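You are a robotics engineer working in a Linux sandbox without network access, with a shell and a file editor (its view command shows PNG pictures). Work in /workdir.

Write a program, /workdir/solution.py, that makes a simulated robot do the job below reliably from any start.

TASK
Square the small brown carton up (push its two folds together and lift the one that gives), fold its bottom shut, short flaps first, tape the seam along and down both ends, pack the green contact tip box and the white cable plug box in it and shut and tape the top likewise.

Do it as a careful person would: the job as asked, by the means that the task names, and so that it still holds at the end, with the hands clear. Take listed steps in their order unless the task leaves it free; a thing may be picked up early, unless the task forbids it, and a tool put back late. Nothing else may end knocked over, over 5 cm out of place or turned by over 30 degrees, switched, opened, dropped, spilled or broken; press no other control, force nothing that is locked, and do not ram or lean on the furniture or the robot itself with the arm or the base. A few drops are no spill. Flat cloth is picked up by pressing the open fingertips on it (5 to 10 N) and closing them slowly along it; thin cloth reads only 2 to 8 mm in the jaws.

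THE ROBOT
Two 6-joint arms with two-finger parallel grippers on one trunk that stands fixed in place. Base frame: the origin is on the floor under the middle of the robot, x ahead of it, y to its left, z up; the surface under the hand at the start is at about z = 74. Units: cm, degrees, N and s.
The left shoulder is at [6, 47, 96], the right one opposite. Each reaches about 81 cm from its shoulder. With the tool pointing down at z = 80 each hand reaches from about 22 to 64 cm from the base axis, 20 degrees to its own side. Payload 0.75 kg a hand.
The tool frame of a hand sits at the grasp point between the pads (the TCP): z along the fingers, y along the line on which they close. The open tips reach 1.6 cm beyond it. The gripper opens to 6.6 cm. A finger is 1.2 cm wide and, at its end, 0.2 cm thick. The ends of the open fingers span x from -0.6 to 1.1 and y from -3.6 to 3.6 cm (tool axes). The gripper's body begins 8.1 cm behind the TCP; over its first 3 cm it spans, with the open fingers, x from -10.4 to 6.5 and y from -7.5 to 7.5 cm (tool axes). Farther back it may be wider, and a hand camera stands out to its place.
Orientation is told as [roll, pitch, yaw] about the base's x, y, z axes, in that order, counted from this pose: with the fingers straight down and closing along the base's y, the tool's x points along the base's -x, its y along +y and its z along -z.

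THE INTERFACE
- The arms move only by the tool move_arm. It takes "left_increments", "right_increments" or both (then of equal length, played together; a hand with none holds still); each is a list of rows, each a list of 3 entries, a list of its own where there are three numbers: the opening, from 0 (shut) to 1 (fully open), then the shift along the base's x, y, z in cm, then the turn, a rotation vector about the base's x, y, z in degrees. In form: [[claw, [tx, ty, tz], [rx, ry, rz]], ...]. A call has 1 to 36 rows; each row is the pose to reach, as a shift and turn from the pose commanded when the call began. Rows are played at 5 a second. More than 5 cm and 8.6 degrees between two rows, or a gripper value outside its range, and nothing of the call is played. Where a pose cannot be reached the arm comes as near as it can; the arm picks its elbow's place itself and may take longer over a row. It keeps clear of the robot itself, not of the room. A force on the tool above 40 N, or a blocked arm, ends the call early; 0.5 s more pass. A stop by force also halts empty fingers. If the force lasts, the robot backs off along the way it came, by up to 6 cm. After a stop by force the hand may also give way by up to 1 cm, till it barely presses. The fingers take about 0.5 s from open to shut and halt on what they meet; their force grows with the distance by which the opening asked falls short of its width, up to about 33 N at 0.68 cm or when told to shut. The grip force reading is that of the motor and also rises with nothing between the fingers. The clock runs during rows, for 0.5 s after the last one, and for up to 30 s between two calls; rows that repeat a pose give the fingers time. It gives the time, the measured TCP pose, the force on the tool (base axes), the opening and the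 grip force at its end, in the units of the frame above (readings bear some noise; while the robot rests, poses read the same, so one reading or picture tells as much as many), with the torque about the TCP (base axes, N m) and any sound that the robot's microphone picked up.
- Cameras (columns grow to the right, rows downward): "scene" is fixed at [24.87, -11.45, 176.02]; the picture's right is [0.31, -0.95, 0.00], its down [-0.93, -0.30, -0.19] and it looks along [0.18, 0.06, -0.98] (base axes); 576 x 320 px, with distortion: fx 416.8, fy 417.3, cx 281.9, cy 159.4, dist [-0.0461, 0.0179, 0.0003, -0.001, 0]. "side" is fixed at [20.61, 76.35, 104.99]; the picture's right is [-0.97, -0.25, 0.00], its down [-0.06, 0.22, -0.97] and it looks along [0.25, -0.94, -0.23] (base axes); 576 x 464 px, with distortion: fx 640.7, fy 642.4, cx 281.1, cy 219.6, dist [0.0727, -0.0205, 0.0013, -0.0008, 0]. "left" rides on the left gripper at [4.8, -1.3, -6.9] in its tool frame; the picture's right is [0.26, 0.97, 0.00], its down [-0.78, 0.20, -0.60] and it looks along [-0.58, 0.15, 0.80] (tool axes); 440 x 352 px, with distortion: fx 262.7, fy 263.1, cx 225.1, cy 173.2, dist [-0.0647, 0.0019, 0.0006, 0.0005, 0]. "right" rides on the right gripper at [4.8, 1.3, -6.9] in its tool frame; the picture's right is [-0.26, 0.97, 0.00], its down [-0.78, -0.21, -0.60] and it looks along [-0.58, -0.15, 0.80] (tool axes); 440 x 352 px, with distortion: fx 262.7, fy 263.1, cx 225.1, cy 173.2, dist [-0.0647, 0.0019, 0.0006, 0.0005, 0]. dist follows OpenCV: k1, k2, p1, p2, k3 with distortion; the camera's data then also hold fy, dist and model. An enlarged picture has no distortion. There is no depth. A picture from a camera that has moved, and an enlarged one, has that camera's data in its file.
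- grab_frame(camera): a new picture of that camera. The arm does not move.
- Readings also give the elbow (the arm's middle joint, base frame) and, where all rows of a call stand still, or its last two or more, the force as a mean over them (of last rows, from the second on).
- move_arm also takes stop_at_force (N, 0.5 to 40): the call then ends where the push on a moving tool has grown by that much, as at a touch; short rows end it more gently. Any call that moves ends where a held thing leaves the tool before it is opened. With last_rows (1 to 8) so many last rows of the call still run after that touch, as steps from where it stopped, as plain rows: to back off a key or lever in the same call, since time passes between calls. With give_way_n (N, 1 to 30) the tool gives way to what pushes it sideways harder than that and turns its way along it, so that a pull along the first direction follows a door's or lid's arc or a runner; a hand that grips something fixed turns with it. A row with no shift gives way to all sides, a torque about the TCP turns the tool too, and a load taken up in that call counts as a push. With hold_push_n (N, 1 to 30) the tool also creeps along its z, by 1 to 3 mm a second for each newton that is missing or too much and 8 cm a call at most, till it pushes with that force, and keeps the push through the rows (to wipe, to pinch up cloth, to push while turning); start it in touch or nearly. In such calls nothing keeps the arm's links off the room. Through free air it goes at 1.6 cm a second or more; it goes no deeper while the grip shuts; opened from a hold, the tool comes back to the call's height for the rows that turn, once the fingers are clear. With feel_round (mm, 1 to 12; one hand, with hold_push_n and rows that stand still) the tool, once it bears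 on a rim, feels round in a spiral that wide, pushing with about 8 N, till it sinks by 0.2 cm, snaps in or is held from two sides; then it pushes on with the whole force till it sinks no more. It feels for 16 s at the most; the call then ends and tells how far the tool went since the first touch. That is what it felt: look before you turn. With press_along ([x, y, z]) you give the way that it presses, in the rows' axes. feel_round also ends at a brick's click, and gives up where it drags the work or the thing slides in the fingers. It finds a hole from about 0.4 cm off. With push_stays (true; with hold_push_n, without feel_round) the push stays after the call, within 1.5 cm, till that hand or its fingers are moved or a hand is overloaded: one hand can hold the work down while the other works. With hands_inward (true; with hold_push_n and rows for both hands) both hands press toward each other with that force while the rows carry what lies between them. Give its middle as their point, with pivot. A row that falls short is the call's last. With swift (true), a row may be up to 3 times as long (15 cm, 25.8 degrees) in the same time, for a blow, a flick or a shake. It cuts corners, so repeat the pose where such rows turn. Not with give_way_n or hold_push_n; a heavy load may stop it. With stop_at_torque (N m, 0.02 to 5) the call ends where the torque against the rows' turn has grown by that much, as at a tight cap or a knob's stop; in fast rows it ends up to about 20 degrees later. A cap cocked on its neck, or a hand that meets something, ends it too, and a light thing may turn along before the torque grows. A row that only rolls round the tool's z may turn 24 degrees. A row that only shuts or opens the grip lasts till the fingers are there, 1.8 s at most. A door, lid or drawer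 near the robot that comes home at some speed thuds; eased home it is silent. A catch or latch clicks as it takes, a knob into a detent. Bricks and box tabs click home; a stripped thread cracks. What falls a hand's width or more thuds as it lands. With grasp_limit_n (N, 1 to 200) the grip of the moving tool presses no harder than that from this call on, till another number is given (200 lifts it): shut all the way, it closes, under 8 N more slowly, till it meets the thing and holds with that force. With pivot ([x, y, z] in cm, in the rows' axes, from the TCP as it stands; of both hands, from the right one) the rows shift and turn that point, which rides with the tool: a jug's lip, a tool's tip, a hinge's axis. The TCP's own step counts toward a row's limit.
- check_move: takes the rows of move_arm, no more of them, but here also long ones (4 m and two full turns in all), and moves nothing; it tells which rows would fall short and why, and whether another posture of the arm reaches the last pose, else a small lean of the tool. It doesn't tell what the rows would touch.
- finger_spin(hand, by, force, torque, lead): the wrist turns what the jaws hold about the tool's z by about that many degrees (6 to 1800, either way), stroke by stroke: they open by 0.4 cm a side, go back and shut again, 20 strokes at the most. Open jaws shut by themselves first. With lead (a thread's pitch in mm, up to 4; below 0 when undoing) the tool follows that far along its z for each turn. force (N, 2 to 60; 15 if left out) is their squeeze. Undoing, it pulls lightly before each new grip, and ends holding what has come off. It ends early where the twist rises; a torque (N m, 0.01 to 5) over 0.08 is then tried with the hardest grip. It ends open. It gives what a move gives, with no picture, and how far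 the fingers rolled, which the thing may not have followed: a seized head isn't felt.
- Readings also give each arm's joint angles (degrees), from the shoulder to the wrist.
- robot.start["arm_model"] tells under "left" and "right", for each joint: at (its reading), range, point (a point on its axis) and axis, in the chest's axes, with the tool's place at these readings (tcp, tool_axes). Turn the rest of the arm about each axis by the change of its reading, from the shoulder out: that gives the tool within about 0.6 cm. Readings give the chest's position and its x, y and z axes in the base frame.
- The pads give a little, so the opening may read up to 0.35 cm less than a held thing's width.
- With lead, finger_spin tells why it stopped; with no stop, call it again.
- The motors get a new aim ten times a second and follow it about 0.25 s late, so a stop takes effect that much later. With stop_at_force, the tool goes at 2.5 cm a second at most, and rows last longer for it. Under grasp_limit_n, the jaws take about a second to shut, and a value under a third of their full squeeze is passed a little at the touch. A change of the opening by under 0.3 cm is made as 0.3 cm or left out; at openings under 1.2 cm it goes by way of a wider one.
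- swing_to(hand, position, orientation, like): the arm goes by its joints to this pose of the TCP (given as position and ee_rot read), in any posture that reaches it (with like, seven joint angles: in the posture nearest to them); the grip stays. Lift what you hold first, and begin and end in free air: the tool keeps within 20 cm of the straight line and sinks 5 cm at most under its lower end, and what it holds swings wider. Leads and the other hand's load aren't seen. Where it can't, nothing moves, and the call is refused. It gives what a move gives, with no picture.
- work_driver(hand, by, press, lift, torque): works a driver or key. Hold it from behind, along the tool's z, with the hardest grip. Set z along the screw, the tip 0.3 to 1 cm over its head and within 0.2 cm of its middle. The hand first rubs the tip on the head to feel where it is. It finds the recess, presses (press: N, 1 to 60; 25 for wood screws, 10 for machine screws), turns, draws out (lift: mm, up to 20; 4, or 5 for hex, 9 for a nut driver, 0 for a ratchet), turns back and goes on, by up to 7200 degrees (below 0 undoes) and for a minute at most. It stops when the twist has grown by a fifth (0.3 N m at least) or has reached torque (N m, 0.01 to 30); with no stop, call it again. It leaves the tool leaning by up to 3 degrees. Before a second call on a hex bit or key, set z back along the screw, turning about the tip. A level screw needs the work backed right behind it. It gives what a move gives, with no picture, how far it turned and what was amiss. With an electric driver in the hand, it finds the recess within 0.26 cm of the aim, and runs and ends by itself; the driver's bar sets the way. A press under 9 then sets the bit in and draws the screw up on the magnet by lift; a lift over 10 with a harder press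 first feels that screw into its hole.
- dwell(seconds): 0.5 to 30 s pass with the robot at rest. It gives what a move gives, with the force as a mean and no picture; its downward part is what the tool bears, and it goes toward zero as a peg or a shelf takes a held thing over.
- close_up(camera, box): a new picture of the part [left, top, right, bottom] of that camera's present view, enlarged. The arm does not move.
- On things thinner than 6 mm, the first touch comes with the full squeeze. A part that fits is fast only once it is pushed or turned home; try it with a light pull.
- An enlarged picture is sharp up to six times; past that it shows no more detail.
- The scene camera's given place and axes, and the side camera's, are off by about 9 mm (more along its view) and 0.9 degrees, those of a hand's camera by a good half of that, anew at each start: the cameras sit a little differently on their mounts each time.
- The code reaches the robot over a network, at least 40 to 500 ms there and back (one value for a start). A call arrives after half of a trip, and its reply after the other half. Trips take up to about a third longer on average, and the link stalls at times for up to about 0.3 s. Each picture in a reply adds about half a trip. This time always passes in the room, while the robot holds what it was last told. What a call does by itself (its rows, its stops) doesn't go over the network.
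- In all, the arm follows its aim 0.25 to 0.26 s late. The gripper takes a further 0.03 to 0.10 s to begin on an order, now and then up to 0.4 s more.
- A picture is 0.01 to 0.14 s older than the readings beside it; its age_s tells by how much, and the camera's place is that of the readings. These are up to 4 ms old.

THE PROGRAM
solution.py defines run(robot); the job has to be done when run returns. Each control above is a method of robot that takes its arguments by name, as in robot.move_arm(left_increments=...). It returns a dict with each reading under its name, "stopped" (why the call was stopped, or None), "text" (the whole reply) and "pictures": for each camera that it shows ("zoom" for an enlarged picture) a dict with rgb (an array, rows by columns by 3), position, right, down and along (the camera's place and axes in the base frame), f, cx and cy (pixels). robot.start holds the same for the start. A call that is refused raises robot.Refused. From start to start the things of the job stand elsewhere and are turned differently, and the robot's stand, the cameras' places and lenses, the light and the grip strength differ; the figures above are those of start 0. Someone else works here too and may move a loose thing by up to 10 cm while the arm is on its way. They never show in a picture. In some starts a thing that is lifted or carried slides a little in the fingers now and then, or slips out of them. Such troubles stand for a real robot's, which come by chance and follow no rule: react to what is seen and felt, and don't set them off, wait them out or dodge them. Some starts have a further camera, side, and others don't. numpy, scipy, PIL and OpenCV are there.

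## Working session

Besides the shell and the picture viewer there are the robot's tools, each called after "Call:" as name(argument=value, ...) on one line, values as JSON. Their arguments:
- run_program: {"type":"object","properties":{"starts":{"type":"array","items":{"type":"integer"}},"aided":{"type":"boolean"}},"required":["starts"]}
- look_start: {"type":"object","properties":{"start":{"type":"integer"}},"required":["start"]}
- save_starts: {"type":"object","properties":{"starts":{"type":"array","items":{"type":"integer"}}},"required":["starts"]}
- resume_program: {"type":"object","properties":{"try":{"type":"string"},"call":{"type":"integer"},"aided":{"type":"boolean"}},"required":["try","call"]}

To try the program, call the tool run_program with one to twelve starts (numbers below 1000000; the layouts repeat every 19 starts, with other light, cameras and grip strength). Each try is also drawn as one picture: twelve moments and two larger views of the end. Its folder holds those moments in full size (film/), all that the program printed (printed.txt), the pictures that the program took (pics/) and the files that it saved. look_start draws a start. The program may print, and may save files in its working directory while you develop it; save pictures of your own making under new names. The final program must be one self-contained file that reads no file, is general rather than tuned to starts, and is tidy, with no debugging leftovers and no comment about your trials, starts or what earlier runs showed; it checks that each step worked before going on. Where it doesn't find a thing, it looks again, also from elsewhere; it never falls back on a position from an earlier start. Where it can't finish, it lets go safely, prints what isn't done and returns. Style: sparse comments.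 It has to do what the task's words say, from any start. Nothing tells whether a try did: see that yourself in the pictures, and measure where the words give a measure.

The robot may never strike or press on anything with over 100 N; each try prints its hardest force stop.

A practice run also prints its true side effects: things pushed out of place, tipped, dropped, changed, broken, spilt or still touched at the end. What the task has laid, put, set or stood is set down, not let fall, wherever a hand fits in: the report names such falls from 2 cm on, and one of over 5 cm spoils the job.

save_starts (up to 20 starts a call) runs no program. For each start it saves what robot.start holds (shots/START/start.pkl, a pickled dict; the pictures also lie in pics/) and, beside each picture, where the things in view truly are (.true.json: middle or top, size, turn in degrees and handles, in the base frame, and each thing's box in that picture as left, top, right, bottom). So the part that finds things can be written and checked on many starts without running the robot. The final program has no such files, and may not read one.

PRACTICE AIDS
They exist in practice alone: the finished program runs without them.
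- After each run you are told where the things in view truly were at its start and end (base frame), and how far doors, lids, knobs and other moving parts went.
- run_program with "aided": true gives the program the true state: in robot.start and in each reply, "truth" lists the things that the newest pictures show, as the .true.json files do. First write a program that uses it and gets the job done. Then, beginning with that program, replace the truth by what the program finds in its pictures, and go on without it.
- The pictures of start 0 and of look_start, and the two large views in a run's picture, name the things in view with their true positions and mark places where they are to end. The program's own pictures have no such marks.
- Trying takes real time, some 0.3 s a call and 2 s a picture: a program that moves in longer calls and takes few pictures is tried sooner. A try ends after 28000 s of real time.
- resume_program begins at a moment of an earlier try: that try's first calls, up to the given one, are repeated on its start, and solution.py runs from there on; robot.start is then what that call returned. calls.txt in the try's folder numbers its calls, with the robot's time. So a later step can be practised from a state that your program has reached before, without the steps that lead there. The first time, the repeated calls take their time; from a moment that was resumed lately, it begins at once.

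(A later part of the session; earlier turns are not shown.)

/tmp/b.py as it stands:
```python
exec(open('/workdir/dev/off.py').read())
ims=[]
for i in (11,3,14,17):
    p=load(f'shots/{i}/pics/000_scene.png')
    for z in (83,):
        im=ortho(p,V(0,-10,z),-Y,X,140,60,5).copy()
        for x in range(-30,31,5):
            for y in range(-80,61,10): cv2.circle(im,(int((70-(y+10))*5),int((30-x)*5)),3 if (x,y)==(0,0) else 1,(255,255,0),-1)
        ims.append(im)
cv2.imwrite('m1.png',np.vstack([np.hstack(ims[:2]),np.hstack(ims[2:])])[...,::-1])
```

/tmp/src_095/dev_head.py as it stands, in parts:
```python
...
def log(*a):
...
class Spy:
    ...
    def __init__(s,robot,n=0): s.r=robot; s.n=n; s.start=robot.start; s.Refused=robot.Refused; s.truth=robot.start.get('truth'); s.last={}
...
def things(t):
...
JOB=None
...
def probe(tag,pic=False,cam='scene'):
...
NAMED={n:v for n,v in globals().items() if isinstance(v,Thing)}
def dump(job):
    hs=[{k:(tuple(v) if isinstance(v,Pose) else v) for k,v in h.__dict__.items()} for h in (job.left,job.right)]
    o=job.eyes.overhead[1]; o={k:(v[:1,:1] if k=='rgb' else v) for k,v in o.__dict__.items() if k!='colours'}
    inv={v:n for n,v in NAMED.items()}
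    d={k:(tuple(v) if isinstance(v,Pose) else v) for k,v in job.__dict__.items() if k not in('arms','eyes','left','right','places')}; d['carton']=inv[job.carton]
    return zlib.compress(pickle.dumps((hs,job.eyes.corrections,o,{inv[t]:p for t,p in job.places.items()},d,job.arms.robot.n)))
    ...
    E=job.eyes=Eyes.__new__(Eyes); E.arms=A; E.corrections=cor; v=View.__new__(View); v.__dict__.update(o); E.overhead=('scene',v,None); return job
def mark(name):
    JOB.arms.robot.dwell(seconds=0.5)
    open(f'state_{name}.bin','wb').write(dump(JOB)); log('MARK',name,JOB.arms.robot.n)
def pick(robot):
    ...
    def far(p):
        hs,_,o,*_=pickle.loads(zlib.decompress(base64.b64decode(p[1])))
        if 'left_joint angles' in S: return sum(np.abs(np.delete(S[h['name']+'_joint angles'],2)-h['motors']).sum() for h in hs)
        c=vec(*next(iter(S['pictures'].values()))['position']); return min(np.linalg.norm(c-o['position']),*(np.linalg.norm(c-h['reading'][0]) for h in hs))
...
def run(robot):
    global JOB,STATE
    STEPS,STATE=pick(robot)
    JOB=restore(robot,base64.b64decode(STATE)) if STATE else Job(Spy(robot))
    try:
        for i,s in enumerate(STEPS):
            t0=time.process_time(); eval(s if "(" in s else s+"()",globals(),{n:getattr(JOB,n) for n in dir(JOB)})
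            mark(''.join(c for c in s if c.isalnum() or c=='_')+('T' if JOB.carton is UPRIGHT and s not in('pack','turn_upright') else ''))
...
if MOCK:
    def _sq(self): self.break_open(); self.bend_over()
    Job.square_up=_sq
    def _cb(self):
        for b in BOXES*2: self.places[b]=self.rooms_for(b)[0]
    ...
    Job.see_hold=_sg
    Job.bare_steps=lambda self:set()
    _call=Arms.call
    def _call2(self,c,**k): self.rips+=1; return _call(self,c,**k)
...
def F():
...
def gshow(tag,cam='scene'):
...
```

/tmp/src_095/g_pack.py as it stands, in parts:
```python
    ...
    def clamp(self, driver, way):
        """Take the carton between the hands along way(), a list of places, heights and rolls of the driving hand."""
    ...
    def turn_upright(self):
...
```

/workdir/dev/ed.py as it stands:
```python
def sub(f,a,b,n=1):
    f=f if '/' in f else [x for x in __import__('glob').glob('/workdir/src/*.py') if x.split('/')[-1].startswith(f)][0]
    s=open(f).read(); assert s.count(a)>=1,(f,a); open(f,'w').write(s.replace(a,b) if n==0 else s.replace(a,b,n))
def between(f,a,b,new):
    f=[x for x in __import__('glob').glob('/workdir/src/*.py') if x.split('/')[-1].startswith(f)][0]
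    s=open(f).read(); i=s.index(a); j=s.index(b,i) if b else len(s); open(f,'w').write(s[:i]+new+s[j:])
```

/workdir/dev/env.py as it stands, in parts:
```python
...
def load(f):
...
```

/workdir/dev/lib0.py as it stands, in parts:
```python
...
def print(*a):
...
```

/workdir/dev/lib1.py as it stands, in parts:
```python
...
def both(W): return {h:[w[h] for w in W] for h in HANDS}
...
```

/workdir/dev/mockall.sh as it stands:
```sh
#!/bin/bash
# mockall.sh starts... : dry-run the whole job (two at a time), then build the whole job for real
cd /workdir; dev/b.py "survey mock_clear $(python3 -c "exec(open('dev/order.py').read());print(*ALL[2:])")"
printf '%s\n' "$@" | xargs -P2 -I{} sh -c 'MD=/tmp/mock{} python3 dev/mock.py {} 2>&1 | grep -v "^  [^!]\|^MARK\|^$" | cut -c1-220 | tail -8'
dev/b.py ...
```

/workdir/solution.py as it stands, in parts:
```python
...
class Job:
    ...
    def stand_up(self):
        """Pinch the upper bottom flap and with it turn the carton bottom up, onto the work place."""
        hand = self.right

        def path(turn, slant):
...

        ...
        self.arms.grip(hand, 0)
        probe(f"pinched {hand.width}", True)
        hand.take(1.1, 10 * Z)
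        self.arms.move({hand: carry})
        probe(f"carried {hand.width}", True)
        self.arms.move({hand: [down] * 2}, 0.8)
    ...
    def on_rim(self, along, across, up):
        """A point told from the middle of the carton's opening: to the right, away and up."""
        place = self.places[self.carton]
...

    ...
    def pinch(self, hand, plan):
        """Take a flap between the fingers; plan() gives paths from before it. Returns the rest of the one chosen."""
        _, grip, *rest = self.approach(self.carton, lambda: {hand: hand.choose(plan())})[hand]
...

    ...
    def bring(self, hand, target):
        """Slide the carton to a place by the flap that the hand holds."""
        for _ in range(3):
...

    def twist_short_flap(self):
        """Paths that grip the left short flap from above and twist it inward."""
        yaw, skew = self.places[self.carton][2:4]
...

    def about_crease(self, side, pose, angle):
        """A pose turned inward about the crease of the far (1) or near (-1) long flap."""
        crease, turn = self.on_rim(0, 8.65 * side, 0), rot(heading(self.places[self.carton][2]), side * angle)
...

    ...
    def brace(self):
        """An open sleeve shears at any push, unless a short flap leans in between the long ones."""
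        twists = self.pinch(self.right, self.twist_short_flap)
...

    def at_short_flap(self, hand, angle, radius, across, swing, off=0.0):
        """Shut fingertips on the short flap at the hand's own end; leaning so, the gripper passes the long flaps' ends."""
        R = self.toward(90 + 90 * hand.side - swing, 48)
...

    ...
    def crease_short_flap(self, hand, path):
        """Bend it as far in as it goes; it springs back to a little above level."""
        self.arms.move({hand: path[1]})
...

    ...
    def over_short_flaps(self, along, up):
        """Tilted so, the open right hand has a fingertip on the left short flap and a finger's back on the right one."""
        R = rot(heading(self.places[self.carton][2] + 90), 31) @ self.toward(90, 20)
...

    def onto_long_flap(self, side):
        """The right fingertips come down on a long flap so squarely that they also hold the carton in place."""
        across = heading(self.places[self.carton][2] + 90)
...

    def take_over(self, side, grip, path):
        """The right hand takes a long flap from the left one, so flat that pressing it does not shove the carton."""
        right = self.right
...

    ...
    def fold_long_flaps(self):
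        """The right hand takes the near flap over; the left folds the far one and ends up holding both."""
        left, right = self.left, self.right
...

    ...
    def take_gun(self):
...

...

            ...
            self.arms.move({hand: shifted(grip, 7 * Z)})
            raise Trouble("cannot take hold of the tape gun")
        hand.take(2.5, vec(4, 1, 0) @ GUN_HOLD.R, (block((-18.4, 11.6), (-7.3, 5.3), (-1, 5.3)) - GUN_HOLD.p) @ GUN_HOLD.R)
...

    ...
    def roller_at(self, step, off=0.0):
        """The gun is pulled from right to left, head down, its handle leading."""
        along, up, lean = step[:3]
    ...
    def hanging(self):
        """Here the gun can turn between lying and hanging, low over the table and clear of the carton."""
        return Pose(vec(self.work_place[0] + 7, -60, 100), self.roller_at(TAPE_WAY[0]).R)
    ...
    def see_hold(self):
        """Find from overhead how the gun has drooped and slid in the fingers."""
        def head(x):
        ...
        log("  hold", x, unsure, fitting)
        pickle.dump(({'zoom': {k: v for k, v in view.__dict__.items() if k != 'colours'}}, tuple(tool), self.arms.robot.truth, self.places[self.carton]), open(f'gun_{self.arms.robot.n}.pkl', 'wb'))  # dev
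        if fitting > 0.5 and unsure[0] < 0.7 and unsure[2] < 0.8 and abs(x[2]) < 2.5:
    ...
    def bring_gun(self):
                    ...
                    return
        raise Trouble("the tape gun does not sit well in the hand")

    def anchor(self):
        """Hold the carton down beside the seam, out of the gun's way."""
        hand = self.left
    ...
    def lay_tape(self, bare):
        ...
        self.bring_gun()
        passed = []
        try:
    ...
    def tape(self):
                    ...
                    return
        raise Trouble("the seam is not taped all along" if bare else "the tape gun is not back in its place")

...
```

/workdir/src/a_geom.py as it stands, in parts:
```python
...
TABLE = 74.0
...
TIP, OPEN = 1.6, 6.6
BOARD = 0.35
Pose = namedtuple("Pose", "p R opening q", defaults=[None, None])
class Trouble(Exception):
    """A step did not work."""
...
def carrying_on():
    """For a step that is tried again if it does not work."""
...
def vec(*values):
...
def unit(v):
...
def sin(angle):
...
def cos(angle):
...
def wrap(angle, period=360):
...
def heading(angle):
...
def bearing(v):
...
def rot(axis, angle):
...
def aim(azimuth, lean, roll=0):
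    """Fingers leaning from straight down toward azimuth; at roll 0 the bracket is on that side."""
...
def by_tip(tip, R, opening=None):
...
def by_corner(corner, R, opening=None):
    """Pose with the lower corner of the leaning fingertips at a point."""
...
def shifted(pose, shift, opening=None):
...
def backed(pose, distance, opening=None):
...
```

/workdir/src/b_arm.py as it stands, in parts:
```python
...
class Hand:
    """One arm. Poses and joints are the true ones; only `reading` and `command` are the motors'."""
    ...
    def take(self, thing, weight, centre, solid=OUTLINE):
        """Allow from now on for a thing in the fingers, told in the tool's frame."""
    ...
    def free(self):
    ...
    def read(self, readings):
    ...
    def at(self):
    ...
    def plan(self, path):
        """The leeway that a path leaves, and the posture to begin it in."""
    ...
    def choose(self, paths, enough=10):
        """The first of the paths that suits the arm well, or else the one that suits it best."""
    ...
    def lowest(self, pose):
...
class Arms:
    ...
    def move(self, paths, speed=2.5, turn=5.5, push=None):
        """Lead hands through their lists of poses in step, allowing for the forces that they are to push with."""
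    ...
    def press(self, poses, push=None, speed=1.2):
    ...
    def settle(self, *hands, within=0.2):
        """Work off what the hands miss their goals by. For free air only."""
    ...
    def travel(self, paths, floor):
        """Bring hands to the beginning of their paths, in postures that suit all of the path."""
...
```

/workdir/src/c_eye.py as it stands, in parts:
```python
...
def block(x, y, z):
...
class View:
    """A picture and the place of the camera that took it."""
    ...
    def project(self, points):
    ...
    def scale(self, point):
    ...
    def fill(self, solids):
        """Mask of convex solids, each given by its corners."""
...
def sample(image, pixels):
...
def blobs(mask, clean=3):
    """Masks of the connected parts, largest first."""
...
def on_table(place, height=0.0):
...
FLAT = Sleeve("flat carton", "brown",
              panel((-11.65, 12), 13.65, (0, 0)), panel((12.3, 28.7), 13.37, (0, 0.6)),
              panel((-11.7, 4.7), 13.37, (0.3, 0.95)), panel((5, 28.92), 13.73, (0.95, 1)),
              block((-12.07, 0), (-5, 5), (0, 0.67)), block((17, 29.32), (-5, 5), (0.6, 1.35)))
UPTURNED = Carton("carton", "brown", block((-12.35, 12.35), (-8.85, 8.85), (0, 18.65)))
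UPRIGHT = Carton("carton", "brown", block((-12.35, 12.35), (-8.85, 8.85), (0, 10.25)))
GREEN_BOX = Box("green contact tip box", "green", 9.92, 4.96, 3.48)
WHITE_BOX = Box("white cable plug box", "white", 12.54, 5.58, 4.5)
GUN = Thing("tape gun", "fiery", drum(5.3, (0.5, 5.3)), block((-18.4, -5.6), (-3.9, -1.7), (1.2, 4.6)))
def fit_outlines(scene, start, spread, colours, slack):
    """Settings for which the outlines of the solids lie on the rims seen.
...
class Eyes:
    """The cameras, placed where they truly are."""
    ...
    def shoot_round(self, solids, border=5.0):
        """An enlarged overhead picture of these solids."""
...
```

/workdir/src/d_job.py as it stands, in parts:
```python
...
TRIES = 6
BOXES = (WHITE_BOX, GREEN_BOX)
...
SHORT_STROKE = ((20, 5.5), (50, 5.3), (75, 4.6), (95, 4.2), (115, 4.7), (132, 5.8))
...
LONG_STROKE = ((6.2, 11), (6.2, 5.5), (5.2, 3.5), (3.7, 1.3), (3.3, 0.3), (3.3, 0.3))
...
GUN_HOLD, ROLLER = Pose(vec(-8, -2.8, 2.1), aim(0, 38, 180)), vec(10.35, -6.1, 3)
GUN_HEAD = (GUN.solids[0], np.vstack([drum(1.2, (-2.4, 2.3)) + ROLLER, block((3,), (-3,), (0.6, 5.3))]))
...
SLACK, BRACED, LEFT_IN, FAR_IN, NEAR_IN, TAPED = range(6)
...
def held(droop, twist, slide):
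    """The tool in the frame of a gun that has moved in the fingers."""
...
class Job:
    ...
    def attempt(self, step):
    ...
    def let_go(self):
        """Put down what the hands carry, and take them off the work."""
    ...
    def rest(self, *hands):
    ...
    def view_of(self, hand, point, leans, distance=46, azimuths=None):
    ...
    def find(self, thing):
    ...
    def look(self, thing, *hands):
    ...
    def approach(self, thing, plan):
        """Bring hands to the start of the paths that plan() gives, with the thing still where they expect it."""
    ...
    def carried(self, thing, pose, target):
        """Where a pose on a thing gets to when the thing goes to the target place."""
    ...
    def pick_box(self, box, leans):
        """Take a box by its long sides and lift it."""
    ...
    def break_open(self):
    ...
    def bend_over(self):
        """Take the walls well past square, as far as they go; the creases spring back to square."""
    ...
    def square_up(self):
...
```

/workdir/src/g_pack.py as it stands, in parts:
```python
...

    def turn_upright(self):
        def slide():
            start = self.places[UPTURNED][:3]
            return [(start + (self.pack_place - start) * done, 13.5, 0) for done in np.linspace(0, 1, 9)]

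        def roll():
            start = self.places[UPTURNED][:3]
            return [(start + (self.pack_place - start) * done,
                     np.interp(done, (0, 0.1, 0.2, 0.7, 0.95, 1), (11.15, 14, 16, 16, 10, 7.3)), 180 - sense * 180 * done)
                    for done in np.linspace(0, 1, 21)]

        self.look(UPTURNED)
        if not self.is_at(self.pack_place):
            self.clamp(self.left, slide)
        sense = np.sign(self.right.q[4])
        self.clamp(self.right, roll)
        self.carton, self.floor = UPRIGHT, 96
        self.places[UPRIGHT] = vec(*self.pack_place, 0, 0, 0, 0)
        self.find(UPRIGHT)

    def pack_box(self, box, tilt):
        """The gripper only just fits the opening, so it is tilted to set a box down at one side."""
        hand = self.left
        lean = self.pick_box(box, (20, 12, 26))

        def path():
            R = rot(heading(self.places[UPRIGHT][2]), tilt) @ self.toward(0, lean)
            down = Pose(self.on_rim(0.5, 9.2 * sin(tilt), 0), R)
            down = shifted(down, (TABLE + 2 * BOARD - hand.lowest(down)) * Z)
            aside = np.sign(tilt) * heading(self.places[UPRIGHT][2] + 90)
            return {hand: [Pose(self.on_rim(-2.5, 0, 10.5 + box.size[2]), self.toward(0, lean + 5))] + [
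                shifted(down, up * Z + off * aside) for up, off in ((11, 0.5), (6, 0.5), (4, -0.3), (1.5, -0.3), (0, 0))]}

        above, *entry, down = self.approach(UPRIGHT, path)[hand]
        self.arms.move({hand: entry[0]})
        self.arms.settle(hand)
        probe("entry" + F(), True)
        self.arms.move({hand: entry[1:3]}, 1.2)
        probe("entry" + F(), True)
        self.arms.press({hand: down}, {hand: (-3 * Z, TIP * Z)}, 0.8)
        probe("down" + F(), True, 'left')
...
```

View /workdir/m1.png

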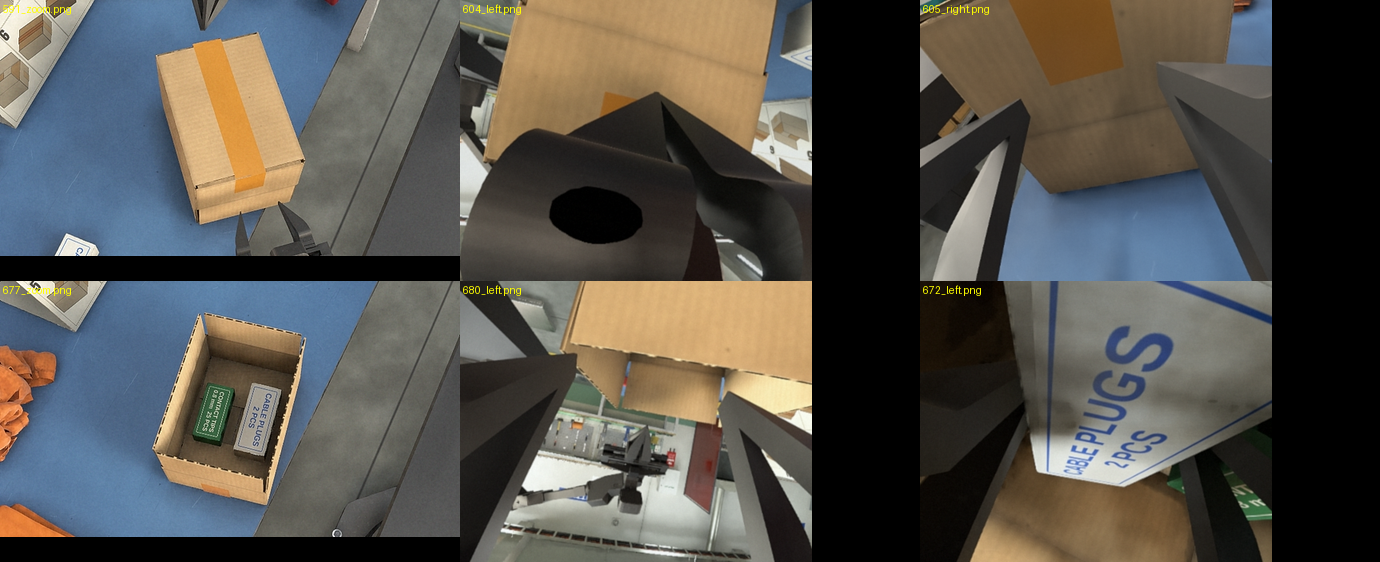

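```bash
cd /workdir && cat > src/e_flaps.py <<'EOF'

    def tip_over(self):
        """Pinch the upper bottom flap and with it turn the carton bottom up, onto the work place."""
        hand = self.right

        def path(turn, slant):
            yaw, poses = self.places[FLAT][2], []
            start, end = on_table(self.places[FLAT], 8.85), on_table(self.work_place, 18)
            for done in np.linspace(0, 1, 13):
                tilt, over = min(135 * done, 90), max(done - 0.25, 0) / 0.75
                M = rot(Z, yaw + 90 + (self.work_place[2] - yaw + turn) * over) @ rot(Y, tilt)
                middle = start + (end - start) * vec(over, over, min(tilt / 30, 1))
                poses.append(Pose(middle + M @ vec(-12.2, 0, 8.7), M @ aim(slant, 90, -90)))
            return [shifted(backed(poses[0], 5.4 / cos(slant)), Z, OPEN), *poses, shifted(poses[-1], -4.6 * Z)]

        self.rest(self.left)
        *carry, down = self.pinch(hand, lambda: (path(turn, slant) for turn in (-180, 0) for slant in (25, 15, 35, 45)))
        hand.take(FLAT, 1.1, 10 * Z)
        self.places[UPTURNED], self.floor = vec(*self.work_place, 5, 0, 0, 0), 104
        self.arms.move({hand: carry})
        probe(f"carried {hand.width}", True)
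        self.arms.move({hand: [down] * 2}, 0.8)
        hand.free()
        self.unpinch(hand, 4)

    def into_opening(self, carton):
        """Colours seen from overhead between the upright flaps, and the area of a pixel on the carton's floor."""
        place = self.places[carton]
        view = self.eyes.place(self.eyes.shoot_round(carton.at(place)))
        opening = block((-11, 11), (-7.5, 7.5), (UPTURNED.size[2] + 8.5 * (carton is UPTURNED),)) @ rot(Z, place[2]).T
        return view.colours, view.fill([opening + on_table(place)]), view.scale(on_table(place, 4)) ** -2

    def stands_open(self, carton):
        """Whether the carton is found standing so, with the shade of its inside to be seen from overhead."""
        if carton in self.places and self.carton is not carton:
            with suppress(Trouble):
                self.rest(self.left, self.right)
                self.look(carton)
                colours, opening, _ = self.into_opening(carton)
                log("  open", np.median(colours.light[opening]))
                if np.median(colours.light[opening]) < 170:
                    self.carton = carton
        return self.carton is carton

    def stand_up(self):
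        if not self.stands_open(UPTURNED):
            self.square_up()
            self.tip_over()
        if not self.stands_open(UPTURNED):
            raise Trouble("the carton does not stand bottom up")

    # ------------------------------------------------------------ folding the flaps

    def on_rim(self, along, across, up):
        """A point told from the middle of the carton's opening: to the right, away and up."""
        place = self.places[self.carton]
        return on_table(place, self.carton.size[2] + up) + rot(Z, place[2]) @ vec(along + across * sin(place[3]), across, 0)

    def toward(self, azimuth, lean, roll=0):
        return aim(self.places[self.carton][2] + azimuth, lean, roll)

    def pinch(self, hand, plan):
        """Take a flap between the fingers; plan() gives paths from before it. Returns the rest of the one chosen."""
        before, grip, *rest = self.approach(self.carton, lambda: {hand: hand.choose(plan())})[hand]
        self.arms.move({hand: [before, grip]}, 1.5)
        self.arms.settle(hand)
        if np.linalg.norm(hand.at.p - grip.p) > 1.5 or not 0.1 < self.arms.grip(hand, 0) < 0.6:
            raise Trouble("the fingers missed the flap")
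        probe(f"pinched {hand.width}", True)
        hand.busy = True
        return rest

    def unpinch(self, hand, opening):
        self.arms.grip(hand, opening)
        self.arms.move({hand: backed(hand.goal, 6.5)})
        hand.free()

    def is_at(self, target):
        return (np.abs(self.places[self.carton][:3] - target) < vec(1.2, 1.5, 3)).all()

    def bring(self, hand, target):
        """Slide the carton to a place by the flap that the hand holds."""
        for _ in range(3):
            self.look(self.carton)
            if self.is_at(target):
                return
            self.arms.move({hand: [self.carried(self.carton, hand.goal, target)] * 2}, 1.2, 3)
            self.places[self.carton][:3] = target

    def twist_short_flap(self):
        """Paths that grip the left short flap from above and twist it inward."""
        yaw, skew = self.places[self.carton][2:4]
        for lean in (25, 35, 15):
            turns = [rot(Z, yaw - skew * (1 - angle / 60)) @ rot(Y, angle) for angle in (0, 25, 40, 55)]
            poses = [Pose(self.on_rim(-12.15, 0, 0) + turn @ vec(0, 1.5, 6.8), turn @ aim(90, lean)) for turn in turns]
            yield [backed(poses[0], 6.5, OPEN)] + poses

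    def brace(self):
        """An open sleeve shears at any push, unless a short flap leans in between the long ones."""
        twists = self.pinch(self.right, self.twist_short_flap)
        self.arms.move({self.right: twists + twists[-1:]}, turn=4)
        probe("twisted", True)
        self.folded = BRACED
        self.arms.move({self.right: twists[::-1]}, turn=4)
        self.unpinch(self.right, 3)
        self.places[self.carton][3] /= 2
        probe("braced", True)

    def at_short_flap(self, hand, angle, radius, across, swing, off=0.0):
        """Shut fingertips on the short flap at the hand's own end; leaning so, the gripper passes the long flaps' ends."""
        R = self.toward(90 + 90 * hand.side - swing, 48)
        along, up = 12.15 - radius * sin(angle) + (0.2 + off) * cos(angle), radius * cos(angle) + (0.2 + off) * sin(angle)
        corner = vec(np.interp(angle, (30, 50), (-0.6, 1.1)), 0, TIP)
        return Pose(self.on_rim(hand.side * along, across, up) - R @ corner, R, 0)

    def short_stroke(self, hand, first, last):
        def path(swing):
            stroke = [self.at_short_flap(hand, angle, radius, np.interp(angle, (40, 90), (first, last)), swing)
                      for angle, radius in SHORT_STROKE]
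            before = self.at_short_flap(hand, 0, 5.5, first, swing, 2.5)
            return [shifted(before, 6 * Z), before, *stroke, stroke[-1], backed(stroke[-1], 9), shifted(before, 6 * Z)]

        return hand.choose(map(path, (12, 20, 5)))

    def crease_short_flap(self, hand, path):
        """Bend it as far in as it goes; it springs back to a little above level."""
        self.arms.move({hand: path[1]})
        self.arms.settle(hand, within=0.4)
        self.arms.move({hand: path[2:-2]}, 1.2)
        probe(F(), True)
        reached = hand.at.p[2] < hand.goal.p[2] + 2.5
        self.arms.move({hand: path[-2:]})
        probe(F(), True)
        if not reached:
            raise Trouble("a short flap does not fold")

    def crease_left_flap(self):
        left, right = self.left, self.right
        paths = self.approach(self.carton, lambda: {
            left: self.short_stroke(left, -2.5, -2.5),
            right: right.choose([self.at_short_flap(right, 0, up, -2.5, swing, off) for up, off in ((11, 4), (1, 2.5), (1, 0))]
                                for swing in (12, 20, 30))})
        self.arms.move({right: paths[right][1:]}, 1.5)
        self.crease_short_flap(left, paths[left])
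        self.folded = LEFT_IN
        self.arms.move({right: paths[right][1::-1]})
        self.places[self.carton][3] = 0
        self.find(self.carton)

    def about_crease(self, side, pose, angle):
        """A pose turned inward about the crease of the far (1) or near (-1) long flap."""
        crease, turn = self.on_rim(0, 8.65 * side, 0), rot(heading(self.places[self.carton][2]), side * angle)
        return Pose(crease + turn @ (pose.p - crease), turn @ pose.R)

    def pinch_long_flap(self, side, angle, target):
        """The left hand takes a long flap at about this angle, in a way that lets it twist it and slide the carton."""
        def paths():
            for lean in (75, 85):
                grip = Pose(self.on_rim(-9.5, 8.65 * side, 6), self.toward(0, lean))
                twists = [self.about_crease(side, grip, bent) for bent in (angle, 40, 80, 40)]
                moved = [self.carried(self.carton, pose, target) for pose in twists]
                yield [backed(twists[0], 6.5, OPEN), *([twists[0], *moved] if side > 0 else [*twists, *moved[:1:-1]])]

        self.pinch(self.left, paths)

    def twist(self, side, grip, *angles):
        self.arms.move({self.left: [shifted(self.about_crease(side, grip, angle), -Z) for angle in angles]}, turn=4)
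        probe("twisted", True)

    def over_short_flaps(self, along, up):
        """Tilted so, the open right hand has a fingertip on the left short flap and a finger's back on the right one."""
        R = rot(heading(self.places[self.carton][2] + 90), 31) @ self.toward(90, 20)
        return Pose(self.on_rim(along, 1.2, up) - R @ vec(0.25, 3.5 * np.sign(R[2, 1]), TIP), R, OPEN)

    def onto_long_flap(self, side):
        """The right fingertips come down on a long flap so squarely that they also hold the carton in place."""
        across = heading(self.places[self.carton][2] + 90)
        return self.right.choose([by_tip(self.on_rim(6, 3.5 * side, up), rot(across, tilt) @ self.toward(90, lean), 0)
                                  for up in (11, 5, 0.3)] for tilt, lean in ((15, 0), (15, 8), (25, 8), (35, 8)))

    def check_level(self, hand):
        if abs(hand.at.p[2] - hand.goal.p[2]) > 1.5:
            raise Trouble("a long flap does not lie level under the fingers")

    def take_over(self, side, grip, path):
        """The right hand takes a long flap from the left one, so flat that pressing it does not shove the carton."""
        right = self.right
        self.twist(side, grip, 55, 72, 72)
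        self.folded = max(self.folded, FAR_IN)
        self.arms.move({right: path[:2]})
        for up in (3, 2.2, 1.6):
            self.arms.press({right: shifted(path[2], up * Z)}, {right: (-3 * Z, TIP * Z)}, 1.0)
            probe("taken" + F(), True)
            if right.at.p[2] > right.goal.p[2] + 0.1:
                break
        right.busy = True
        self.unpinch(self.left, 1.8)
        self.arms.press({right: path[2]}, {right: (-9 * Z, TIP * Z)}, 0.8)
        probe("pressed" + F(), True)
        self.check_level(right)

    def trap_short_flaps(self, grip, onward):
        """The far flap only passes over the short ones while both are held level."""
        right = self.right
        path = self.short_stroke(right, 6, 3.5)
        self.arms.travel({right: path}, self.floor)
        self.crease_short_flap(right, path)
        clear, *down = (self.over_short_flaps(*step) for step in ((-6.2, 13), (-6.2, 5), (-5.8, 2), (-5.5, -1.2)))
        self.arms.travel({right: [clear, *down, clear, *onward]}, self.floor)
        self.arms.move({right: down[0]})
        self.arms.move({right: down[1:]}, 1.2)
        probe("both" + F(), True)
        self.twist(1, grip, 25, 45, 45)
        self.arms.move({right: [down[1], clear, onward[0]]}, 1.8)

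    def crease_long_flaps(self):
        """Bend the far flap in, then the near one while the right hand holds the carton down by the far one."""
        left, right = self.left, self.right
        bent = 40 * (self.folded == FAR_IN)
        self.pinch_long_flap(1, bent, self.work_place)
        self.bring(left, self.work_place)
        grip, onto = self.about_crease(1, left.goal, -bent), self.onto_long_flap(1)
        if self.folded == FAR_IN:
            self.arms.travel({right: onto}, self.floor)
        else:
            self.trap_short_flaps(grip, onto)
        self.take_over(1, grip, onto)
        self.places[self.carton][4:] = 90, 0, 90

        self.pinch_long_flap(-1, 0, self.tape_place)
        grip = left.goal
        self.twist(-1, grip, 25, 40, 60, 80, 80, 60)
        self.folded = NEAR_IN
        self.arms.move({right: [shifted(onto[2], 1.6 * Z), *onto[1::-1]], left: self.about_crease(-1, grip, 40)}, 1.5)
        right.free()
        self.rest(right)
        self.places[self.carton][4:6] = 40

    def fold_long_flaps(self):
        """The right hand takes the near flap over; the left folds the far one and ends up holding both."""
        left, right = self.left, self.right
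        onto = self.onto_long_flap(-1)
        self.arms.travel({right: onto}, self.floor)
        self.take_over(-1, self.about_crease(-1, left.goal, -40), onto)
        self.places[self.carton][5] = 90
        path = self.approach(self.carton, lambda: {left: left.choose(
            [by_corner(self.on_rim(-3, across - OPEN / 2, up), self.toward(0, lean), OPEN) for across, up in LONG_STROKE]
            for lean in (45, 35, 52))})[left]
        self.arms.move({left: path[1:]}, 1.0, push={left: (-9 * Z, TIP * Z)})
        probe("down" + F(), True)
        left.busy = True
        self.arms.move({right: onto[1::-1]})
        right.free()
        probe("shut" + F(), True)
        self.places[self.carton][4] = 90
        self.check_level(left)

    def shut_flaps(self):
        """Fold all four flaps, going on from where they have been got to. The left hand stays on them."""
        self.places[self.carton][4:] = vec(40, 40, 90) * (self.folded >= vec(FAR_IN, NEAR_IN, FAR_IN))
        self.look(self.carton)
        if self.folded == SLACK:
            self.brace()
        if self.folded == BRACED:
            self.crease_left_flap()
        if self.folded < NEAR_IN:
            self.crease_long_flaps()
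        else:
            self.pinch_long_flap(-1, 40, self.tape_place)
        self.bring(self.left, self.tape_place)
        self.fold_long_flaps()
EOF
grep -n "UPTURNED.size\|18.65" src/*.py
```

```text
src/c_eye.py:235:UPTURNED = Carton("carton", "brown", block((-12.35, 12.35), (-8.85, 8.85), (0, 18.65)))
src/e_flaps.py:30:        opening = block((-11, 11), (-7.5, 7.5), (UPTURNED.size[2] + 8.5 * (carton is UPTURNED),)) @ rot(Z, place[2]).T
```

```bash
cd /workdir && python3 - <<'EOF'
exec(open('dev/ed.py').read())
sub('e_','5.4 / cos(slant)), Z, OPEN)','5.4 / cos(slant)), 2.2 * Z, OPEN)')
EOF
cat > src/f_tape.py <<'EOF'

    # ------------------------------------------------------------ taping

    def gun_grips(self, place, up):
        """Paths down to the handle. The gun turns to suit fingers that are a little askew, which the wrist may need."""
        for askew in (0, 4, -4, 8, -8):
            grip = Pose(on_table(place) + rot(Z, place[2]) @ self.gun_hold.p, rot(Z, place[2] + askew) @ GUN_HOLD.R, 5.3)
            yield [shifted(grip, vec(-0.2, 0, 1) * up, 5.3), grip]

    def take_gun(self):
        hand, self.gun_hold = self.right, held(9, 0, 0)
        grip = self.approach(GUN, lambda: {hand: hand.choose(self.gun_grips(self.places[GUN], 9), 4)})[hand][1]
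        if self.gun_home is None:
            self.gun_home = self.places[GUN]
        self.arms.move({hand: shifted(grip, 4.5 * Z)})
        self.arms.settle(hand)
        self.arms.move({hand: [grip] * 2}, 1.0)
        probe("gun", True)
        if not 1.9 < self.arms.grip(hand, 0) < 2.35:
            self.arms.grip(hand, 5.3)
            self.arms.move({hand: shifted(grip, 7 * Z)})
            raise Trouble("cannot take hold of the tape gun")
        hand.take(GUN, 2.5, vec(4, 1, 0) @ GUN_HOLD.R, (block((-18.4, 11.6), (-7.3, 5.3), (-1, 5.3)) - GUN_HOLD.p) @ GUN_HOLD.R)

    def put_gun_back(self):
        hand = self.right
        above, grip = hand.choose(([shifted(above, 0), grip] for above, grip in self.gun_grips(self.gun_home, 4)), 4)
        if hand.at.p[1] > -55 and hand.at.p[2] > 85:
            self.arms.travel({hand: self.hanging()}, self.on_rim(0, 0, 4)[2])
        self.arms.travel({hand: [above, grip]}, 78)
        self.arms.settle(hand)
        self.arms.press({hand: shifted(grip, -0.2 * Z)}, speed=0.8)
        hand.free()
        self.arms.grip(hand, 5.3)
        self.arms.move({hand: shifted(grip, 7 * Z)})
        self.places[GUN] = self.gun_home

    def return_gun(self):
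        """Get the gun to lie where it was first found."""
        for _ in range(TRIES):
            with carrying_on():
                if self.right.holds is GUN:
                    self.put_gun_back()
                self.find(GUN)
                if self.gun_home is None or (np.abs(self.places[GUN] - self.gun_home) < vec(2, 2, 14)).all():
                    return
                self.take_gun()
        raise Trouble("the tape gun is not back in its place")

    def roller_at(self, step, off=0.0):
        """The gun is pulled from right to left, head down, its handle leading."""
        along, up, lean = step[:3]
        back = heading(self.places[self.carton][2])
        across = np.cross(back, Z)
        gun = rot(back, self.gun_tilt * lean / 56) @ rot(across, lean) @ np.column_stack([-Z, back, across])
        roller = self.on_rim(along, 0, up) - (off * unit(self.roller_push(step)) if any(step[3:]) else 0)
        return Pose(roller + gun @ (self.gun_hold.p - ROLLER), gun @ self.gun_hold.R)

    def roller_push(self, step):
        return step[3] * heading(self.places[self.carton][2]) + step[4] * Z

    def hanging(self):
        """Here the gun can turn between lying and hanging, low over the table and clear of the carton."""
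        return Pose(vec(self.work_place[0] + 7, -60, 100), self.roller_at(TAPE_WAY[0]).R)

    def tilt_gun(self):
        """Tilt the gun sideways at the last wall no more than the wrist needs."""
        for self.gun_tilt in (0, 4, 8, 12):
            path = [self.hanging(), *map(self.roller_at, TAPE_WAY)]
            if self.right.plan(path)[0] > 5:
                break
        log("  tilt", self.gun_tilt, self.right.plan(path)[0])
        return path

    def see_hold(self):
        """Find from overhead how the gun has drooped and slid in the fingers."""
        def head(x):
            return [tool.p + (corners - held(*x).p) @ held(*x).R @ tool.R.T for corners in GUN_HEAD]

        tool, usual = self.right.at, vec(9, 0, 0)
        view = self.eyes.place(self.eyes.shoot_round(head(usual), 8))
        x, unsure, fitting = fit_outlines(lambda x: ([view], [head(x)]), usual, vec(6, 1, 2), ["orange"], 3)
        log("  hold", x, unsure, fitting)
        pickle.dump(({'zoom': {k: v for k, v in view.__dict__.items() if k != 'colours'}}, tuple(tool), self.arms.robot.truth, self.places[self.carton]), open(f'gun_{self.arms.robot.n}.pkl', 'wb'))  # dev
        if fitting > 0.6 and unsure[0] < 1.2 and unsure[2] < 0.8 and abs(x[2]) < 2.5:
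            self.gun_hold = held(*x)
            return True
        return False

    def bring_gun(self):
        self.arms.travel({self.right: self.tilt_gun()}, 79)
        for step in ((21, -2, -20), (20, -2, -8), (19, -3, 5)):
            pose = shifted(self.roller_at(step), 4 * heading(self.places[self.carton][2] - 90))
            if self.right.plan([self.right.goal, pose])[0] > 3:
                self.arms.move({self.right: [pose] * 2})
                if self.see_hold():
                    self.tilt_gun()
                    self.arms.move({self.right: self.roller_at(TAPE_WAY[0])})
                    self.arms.settle(self.right)
                    return
        raise Trouble("the tape gun does not sit well in the hand")

    def anchor(self):
        """Hold the carton down beside the seam, out of the gun's way."""
        hand = self.left
        path = hand.choose([by_corner(self.on_rim(-9, 6.5, up), self.toward(azimuth, lean), 0) for up in (4, 0.3)]
                           for lean in (55, 45) for azimuth in (-50, -42, -58))
        if hand.busy:
            self.arms.move({hand: [shifted(hand.goal, 2 * Z), backed(shifted(hand.goal, 2 * Z), 4)]}, 1.5)
        self.arms.travel({hand: path}, self.on_rim(0, 0, 3)[2])
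        self.arms.press({hand: path[1]}, {hand: (-13 * Z, TIP * Z)})
        hand.busy = True
        probe("anchor" + F(), True)

    def roll(self, steps, deeper):
        """Roll tape onto one face, following the card where it lies a little off where it was seen."""
        hand, roller, force = self.right, (ROLLER - self.gun_hold.p) @ self.gun_hold.R, self.roller_push(steps[0])
        inward = -Z if force[2] < -2 else heading(bearing(force))
        depth, lead = deeper, np.zeros(3)
        for step in steps[:1] + steps + steps[-1:]:
            pose = self.roller_at(step)
            self.arms.move({hand: [shifted(pose, depth * inward + lead)] * 2}, 1.0, 4, {hand: (force, roller)})
            gshow((step[:2], round(depth, 1), lead.round(1)))
            miss = hand.at.p - pose.p + (hand.at.R - pose.R) @ roller
            depth = np.clip(miss @ inward + deeper, -0.8, 0.8 + deeper)
            lead = np.clip(lead - 0.6 * (miss - (miss @ inward) * inward), -1, 1)

    def lay_tape(self, bare, deeper):
        """Pass along the seam, pressing on the bare faces. The left hand makes way once the tape holds the flaps."""
        self.bring_gun()
        if not self.left.busy:
            self.anchor()
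        passed, rips = [], self.arms.rips
        try:
            for (left_half, *face), steps in groupby(TAPE_WAY, lambda step: (step[0] < 4, *step[3:])):
                steps = list(steps)
                if left_half and self.folded < TAPED:
                    if self.arms.rips < rips + 2:
                        raise Trouble("no tape is heard to come off the roll")
                    self.folded = TAPED
                    self.anchor()
                passed += steps
                if tuple(face) in bare:
                    rips = rips if face[1] > -2 else self.arms.rips
                    self.roll(steps, deeper)
                else:
                    self.arms.move({self.right: [self.roller_at(step, 2.5) for step in steps]}, 1.0, 4)
                    gshow(steps[-1][:2])
        except Trouble:
            here = min(range(len(passed)), key=lambda i: np.linalg.norm(self.roller_at(passed[i]).p - self.right.at.p))
            self.arms.move({self.right: [self.roller_at(step, 3) for step in passed[here::-1]]}, 1.5)
            raise

    def leave_carton(self):
        if self.left.busy:
            self.arms.press({self.left: shifted(self.left.goal, 4 * Z)})
            self.left.free()
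        self.floor = self.on_rim(0, 0, 4)[2]
        self.rest(self.left)

    def tape_shows(self, view, spots):
        """Whether the seam is of a warmer colour at all these spots than the card to either side."""
        contrasts = []
        for along, up in spots:
            row = vec(*[self.on_rim(along, across, up) for across in (-6, -5, -4.5, -1.2, -0.8, 0.8, 1.2, 4.5, 5, 6)])
            warmth = sample(view.colours.warmth, view.project(row[None]))[0]
            contrasts.append(np.median(warmth[3:7]) - np.median(np.delete(warmth, range(3, 7))))
        log("  tape", vec(*contrasts))
        return min(contrasts) > 0.07

    def bare_faces(self, tail):
        """Look at the top from overhead and at each end with a hand's camera."""
        self.look(self.carton)
        view = self.eyes.place(self.eyes.shoot_round(self.carton.at(self.places[self.carton])))
        bare = set() if self.tape_shows(view, [(along, 0) for along in range(-11, 12, 2)]) else {TOP}
        for hand, face in ((self.right, RIGHT_END), (self.left, LEFT_END)):
            middle = self.on_rim(12.35 * hand.side, 0, -3)
            inward = self.places[self.carton][2] + 90 + 90 * hand.side
            aside = np.sign(wrap(bearing(middle - hand.shoulder) - inward))
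            view = self.view_of(hand, middle, (25, 15, 35), 26, [inward + aside * angle for angle in (0, 20, 40)])
            if not self.tape_shows(view, [(12.35 * hand.side, up) for up in (-0.9, -2.85, -4.6)[:tail]]):
                bare.add(face)
            self.rest(hand)
        return bare

    def tape(self):
        bare, passes = {RIGHT_END, TOP, LEFT_END}, 0
        if self.folded == TAPED:
            bare = self.bare_faces(2)
        elif not self.left.busy:
            self.shut_flaps()
        self.look(self.carton)
        self.find(GUN)
        for _ in range(TRIES):
            if not bare:
                return self.return_gun()
            with carrying_on():
                self.take_gun()
                self.lay_tape(bare, min(0.3 * passes, 0.9))
                passes += 1
                self.leave_carton()
            self.return_gun()
            if self.folded == TAPED:
                self.leave_carton()
                bare = self.bare_faces(3 if passes < 3 else 2)
            else:
                self.look(self.carton)
                self.check_level(self.left)
        raise Trouble("the seam is not taped all along")
EOF
python3 - <<'EOF'
exec(open('/workdir/dev/ed.py').read())
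between('d_','TAPE_WAY = (','# How far the upper','''RIGHT_END, TOP, LEFT_END = (-6, 1), (-2, -7), (6, 0)
TAPE_WAY = ((19, -4, 3, 0, 0), (15.5, -5, 3, 0, 0),
            *((13.5, up, 3, *RIGHT_END) for up in (-5, -3.1, -1.3)),
            (14, 2.3, 3, 0, 0), (11.2, 2.5, 3, 0, 0),
            *((along, 1.5, 3, *TOP) for along in np.linspace(10.8, -10.6, 12)),
            (-12.5, 2.8, 25, 0, 0), (-14.4, 1.8, 56, 0, 0), (-14.3, -0.2, 56, 0, 0),
            *((-13.5, up, 56, *LEFT_END) for up in (-0.3, -2.4, -4.4)),
            (-18.5, -4, 45, 0, 0), (-19, 5, 15, 0, 0))
''')
EOF
cat src/g_pack.py | tail -30 >/dev/null
```

```text
(no output)
```

```bash
cd /workdir && python3 - <<'EOF'
exec(open('/workdir/dev/ed.py').read())
between('f_','    def gun_grips','        if self.gun_home is None:','''    def gun_grips(self, place, up, opening=None):
        """Paths down to the handle. The gun turns to suit fingers that are a little askew, which the wrist may need."""
        for askew in (0, 4, -4, 8, -8):
            grip = Pose(on_table(place) + rot(Z, place[2]) @ self.gun_hold.p, rot(Z, place[2] + askew) @ GUN_HOLD.R)
            yield [shifted(grip, vec(-0.2, 0, 1) * up, opening), grip]

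    def take_gun(self):
        hand, self.gun_hold = self.right, held(9, 0, 0)
        grip = self.approach(GUN, lambda: {hand: hand.choose(self.gun_grips(self.places[GUN], 9, 5.3), 4)})[hand][1]
''')
sub('f_','hand.choose(([shifted(above, 0), grip] for above, grip in self.gun_grips(self.gun_home, 4)), 4)','hand.choose(self.gun_grips(self.gun_home, 4), 4)')
sub('f_','passed, rips = [], self.arms.rips','passed = []')
sub('f_','if self.arms.rips < rips + 2:','if self.arms.rips < 4:')
sub('f_','''                    rips = rips if face[1] > -2 else self.arms.rips
''','')
between('f_','    def tape(self):',None,'''    def tape(self):
        if self.folded < TAPED and not self.left.busy:
            self.shut_flaps()
        bare = self.bare_faces(2) if self.folded == TAPED else {RIGHT_END, TOP, LEFT_END}
        self.return_gun()
        for tries in range(TRIES):
            if not bare:
                self.gun_home = None
                return
            with carrying_on():
                self.take_gun()
                self.lay_tape(bare, min(0.3 * tries, 0.9))
                self.leave_carton()
            self.return_gun()
            if self.folded == TAPED:
                self.leave_carton()
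                bare = self.bare_faces(3 if tries < 2 else 2)
            else:
                self.check_level(self.left)
        raise Trouble("the seam is not taped all along")
''')
sub('f_','''        self.bring_gun()
        if not self.left.busy:''','''        self.look(self.carton)
        self.bring_gun()
        if not self.left.busy:''')
between('g_','    def turn_upright',None,'''    def turn_upright(self):
        def slide():
            start = self.places[UPTURNED][:3]
            return [(start + (self.pack_place - start) * done, 13.5, 0) for done in np.linspace(0, 1, 9)]

        def roll():
            start = self.places[UPTURNED][:3]
            return [(start + (self.pack_place - start) * done,
                     np.interp(done, (0, 0.1, 0.2, 0.7, 0.95, 1), (11.15, 14, 16, 16, 10, 7.3)), 180 - sense * 180 * done)
                    for done in np.linspace(0, 1, 21)]

        if not self.stands_open(UPRIGHT):
            self.look(UPTURNED)
            if not self.is_at(self.pack_place):
                self.clamp(self.left, slide)
            sense = np.sign(self.right.q[4])
            self.places[UPRIGHT] = vec(*self.pack_place, 0, 0, 0, 0)
            self.clamp(self.right, roll)
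        if not self.stands_open(UPRIGHT):
            raise Trouble("the carton does not stand open side up")
        self.floor, self.folded, self.arms.rips = 96, BRACED, 0

    def pack_box(self, box, tilt):
        """The gripper only just fits the opening, so it is tilted to set a box down at one side."""
        hand = self.left

        def path():
            R = rot(heading(self.places[UPRIGHT][2]), tilt) @ self.toward(0, self.box_lean)
            down = Pose(self.on_rim(0.5, 9.2 * sin(tilt), 0), R)
            down = shifted(down, (TABLE + 2 * BOARD - hand.lowest(down)) * Z)
            aside = np.sign(tilt) * heading(self.places[UPRIGHT][2] + 90)
            return {hand: [Pose(self.on_rim(-2.5, 0, 10.5 + box.size[2]), self.toward(0, self.box_lean + 5))] + [
                shifted(down, up * Z + off * aside) for up, off in ((11, 0.5), (6, 0.5), (4, -0.3), (1.5, -0.3), (0, 0))]}

        self.pick_box(box, (20, 12, 26))
        *entry, down = self.approach(UPRIGHT, path)[hand]
        try:
            self.arms.move({hand: entry[1]})
            self.arms.settle(hand)
            probe("entry" + F(), True)
            self.arms.move({hand: entry[2:4]}, 1.2)
            probe("entry" + F(), True)
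            self.arms.press({hand: down}, {hand: (-3 * Z, TIP * Z)}, 0.8)
            probe("down" + F(), True, 'left')
            if hand.at.p[2] > down.p[2] + 1.5:
                raise Trouble(f"the {box.name} does not go down into the carton")
            hand.free()
            self.arms.grip(hand, OPEN)
        finally:
            self.arms.move({hand: [pose for pose in entry[:0:-1] if pose.p[2] > hand.at.p[2]] + entry[:1]}, 1.5)
        probe("out" + F(), True, 'left')
        log(things(self.arms.robot.truth).get(box.name))
        self.rest(hand)

    def is_packed(self, box):
        self.look(UPRIGHT)
        colours, opening, pixel = self.into_opening(UPRIGHT)
        shows = colours.green if box is GREEN_BOX else (np.abs(colours.warmth) < 0.1) & (colours.light > 60) & ~colours.green
        log("  inside", box.name, blobs(shows & opening, 5)[0].sum() * pixel if blobs(shows & opening, 5) else 0)
        return any(part.sum() * pixel > 12 for part in blobs(shows & opening, 5))

    def pack(self):
        for box, tilt in ((GREEN_BOX, 22), (WHITE_BOX, -18)):
            if not self.is_packed(box):
                self.pack_box(box, tilt)
        if not all(map(self.is_packed, BOXES)):
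            raise Trouble("a box is not to be seen in the carton")
''')
EOF
cat > src/h_run.py <<'EOF'


def run(robot):
    job = Job(robot)
    stages = [("finding the things", job.survey), ("making room", job.clear_boxes),
              ("squaring the carton up", job.square_up), ("standing it bottom up", job.stand_up),
              ("folding the bottom shut", job.shut_flaps), ("taping the bottom", job.tape),
              ("turning the carton upright", job.turn_upright), ("packing the two boxes", job.pack),
              ("folding the top shut", job.shut_flaps), ("taping the top", job.tape)]
    for number, (_, step) in enumerate(stages):
        try:
            job.attempt(step)
        except Trouble as trouble:
            job.let_go()
            print(f"Stopped because {trouble}. Not done: {', '.join(words for words, _ in stages[number:])}.")
            return
    print("The carton is packed, shut and taped.")
EOF
cat > dev/order.py <<'EOF'
ALL="survey clear_boxes square_up stand_up shut_flaps tape turn_upright pack shut_flaps tape".split()
NAMES=ALL[:-2]+['shut_flapsT','tapeT']
EOF
python3 - <<'EOF'
exec(open('/workdir/dev/ed.py').read())
H='/workdir/src/dev_head.py'
between('dev_','def dump(job)','def mark(name)','''class _P(pickle.Pickler):
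    def persistent_id(s,o):
        if isinstance(o,Thing): return ('T',next(n for n,v in NAMED.items() if v is o),None)
        if isinstance(o,Pose): return ('P',pickle.dumps(tuple(o)),None)
class _U(pickle.Unpickler):
    def persistent_load(s,i): return NAMED[i[1]] if i[0]=='T' else Pose(*pickle.loads(i[1]))
def dump(job):
    import io
    o=job.eyes.overhead[1]; o={k:(v[:1,:1] if k=='rgb' else v) for k,v in o.__dict__.items() if k!='colours'}
    d={k:v for k,v in job.__dict__.items() if k not in('arms','eyes','left','right')}
    f=io.BytesIO(); _P(f).dump(([h.__dict__ for h in (job.left,job.right)],(job.eyes.corrections,job.eyes.calibrated),o,d,job.arms.robot.n,job.arms.rips,[b.size for b in BOXES])); return zlib.compress(f.getvalue())
def undump(b):
    import io
    return _U(io.BytesIO(zlib.decompress(b))).load()
def restore(robot,b):
    hs,cor,o,d,n,rips,sizes=undump(b); job=Job.__new__(Job); job.__dict__.update(d)
    for bx,s in zip(BOXES,sizes): bx.__init__(bx.name,bx.colour,*s)
    A=job.arms=Arms.__new__(Arms); A.robot=Spy(robot,n); A.rips=rips
    for x in hs:
        h=Hand.__new__(Hand); h.__dict__.update(x); setattr(A,h.name,h); setattr(job,h.name,h)
    E=job.eyes=Eyes.__new__(Eyes); E.arms=A; E.corrections,E.calibrated=cor; v=View.__new__(View); v.__dict__.update(o); E.overhead=('scene',v,None); return job
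''')
sub(H,"hs,_,o,*_=pickle.loads(zlib.decompress(base64.b64decode(p[1])))","hs,_,o,*_=undump(base64.b64decode(p[1]))")
sub(H,'''t0=time.process_time(); eval(s if "(" in s else s+"()",globals(),{n:getattr(JOB,n) for n in dir(JOB)})''','''eval(s if "(" in s else f"attempt({s})",globals(),{n:getattr(JOB,n) for n in dir(JOB)})''')
sub(H,"    def _sq(self): self.break_open(); self.bend_over()\n","    def _sq(self):\n        if self.places[FLAT][3]<80: self.break_open(); self.bend_over()\n")
sub(H,"    Job.bare_steps=lambda self:set()\n","""    Job.tape_shows=lambda self,*a:True
    def _so(self,c):
        if c in self.places: self.carton=c; self.rest(self.left,self.right)
        return self.carton is c
    Job.stands_open=_so
    _PK=set(); _pb=Job.pack_box
    def _pb2(self,b,t): _pb(self,b,t); _PK.add(b)
    Job.pack_box=_pb2; Job.is_packed=lambda self,b: b in _PK
""")
EOF
sed -i 's/^CL=.*//' dev/b.py; time dev/mockall.sh 1 3
```

```text
Trying again: a long flap does not lie level under the fingers.
Trying again: a long flap does not lie level under the fingers.
Trying again: a long flap does not lie level under the fingers.
Trying again: a long flap does not lie level under the fingers.
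Trying again: a long flap does not lie level under the fingers.
FAILED a long flap does not lie level under the fingers @ attempt>shut_flaps>crease_long_flaps>take_over>check_level
== 3 rows 2517
Trying again: a long flap does not lie level under the fingers.
Trying again: a long flap does not lie level under the fingers.
Trying again: a long flap does not lie level under the fingers.
Trying again: a long flap does not lie level under the fingers.
Trying again: a long flap does not lie level under the fingers.
FAILED a long flap does not lie level under the fingers @ attempt>shut_flaps>crease_long_flaps>take_over>check_level
== 1 rows 2526
real	0m14.214s
user	0m27.020s
sys	0m0.345s
```

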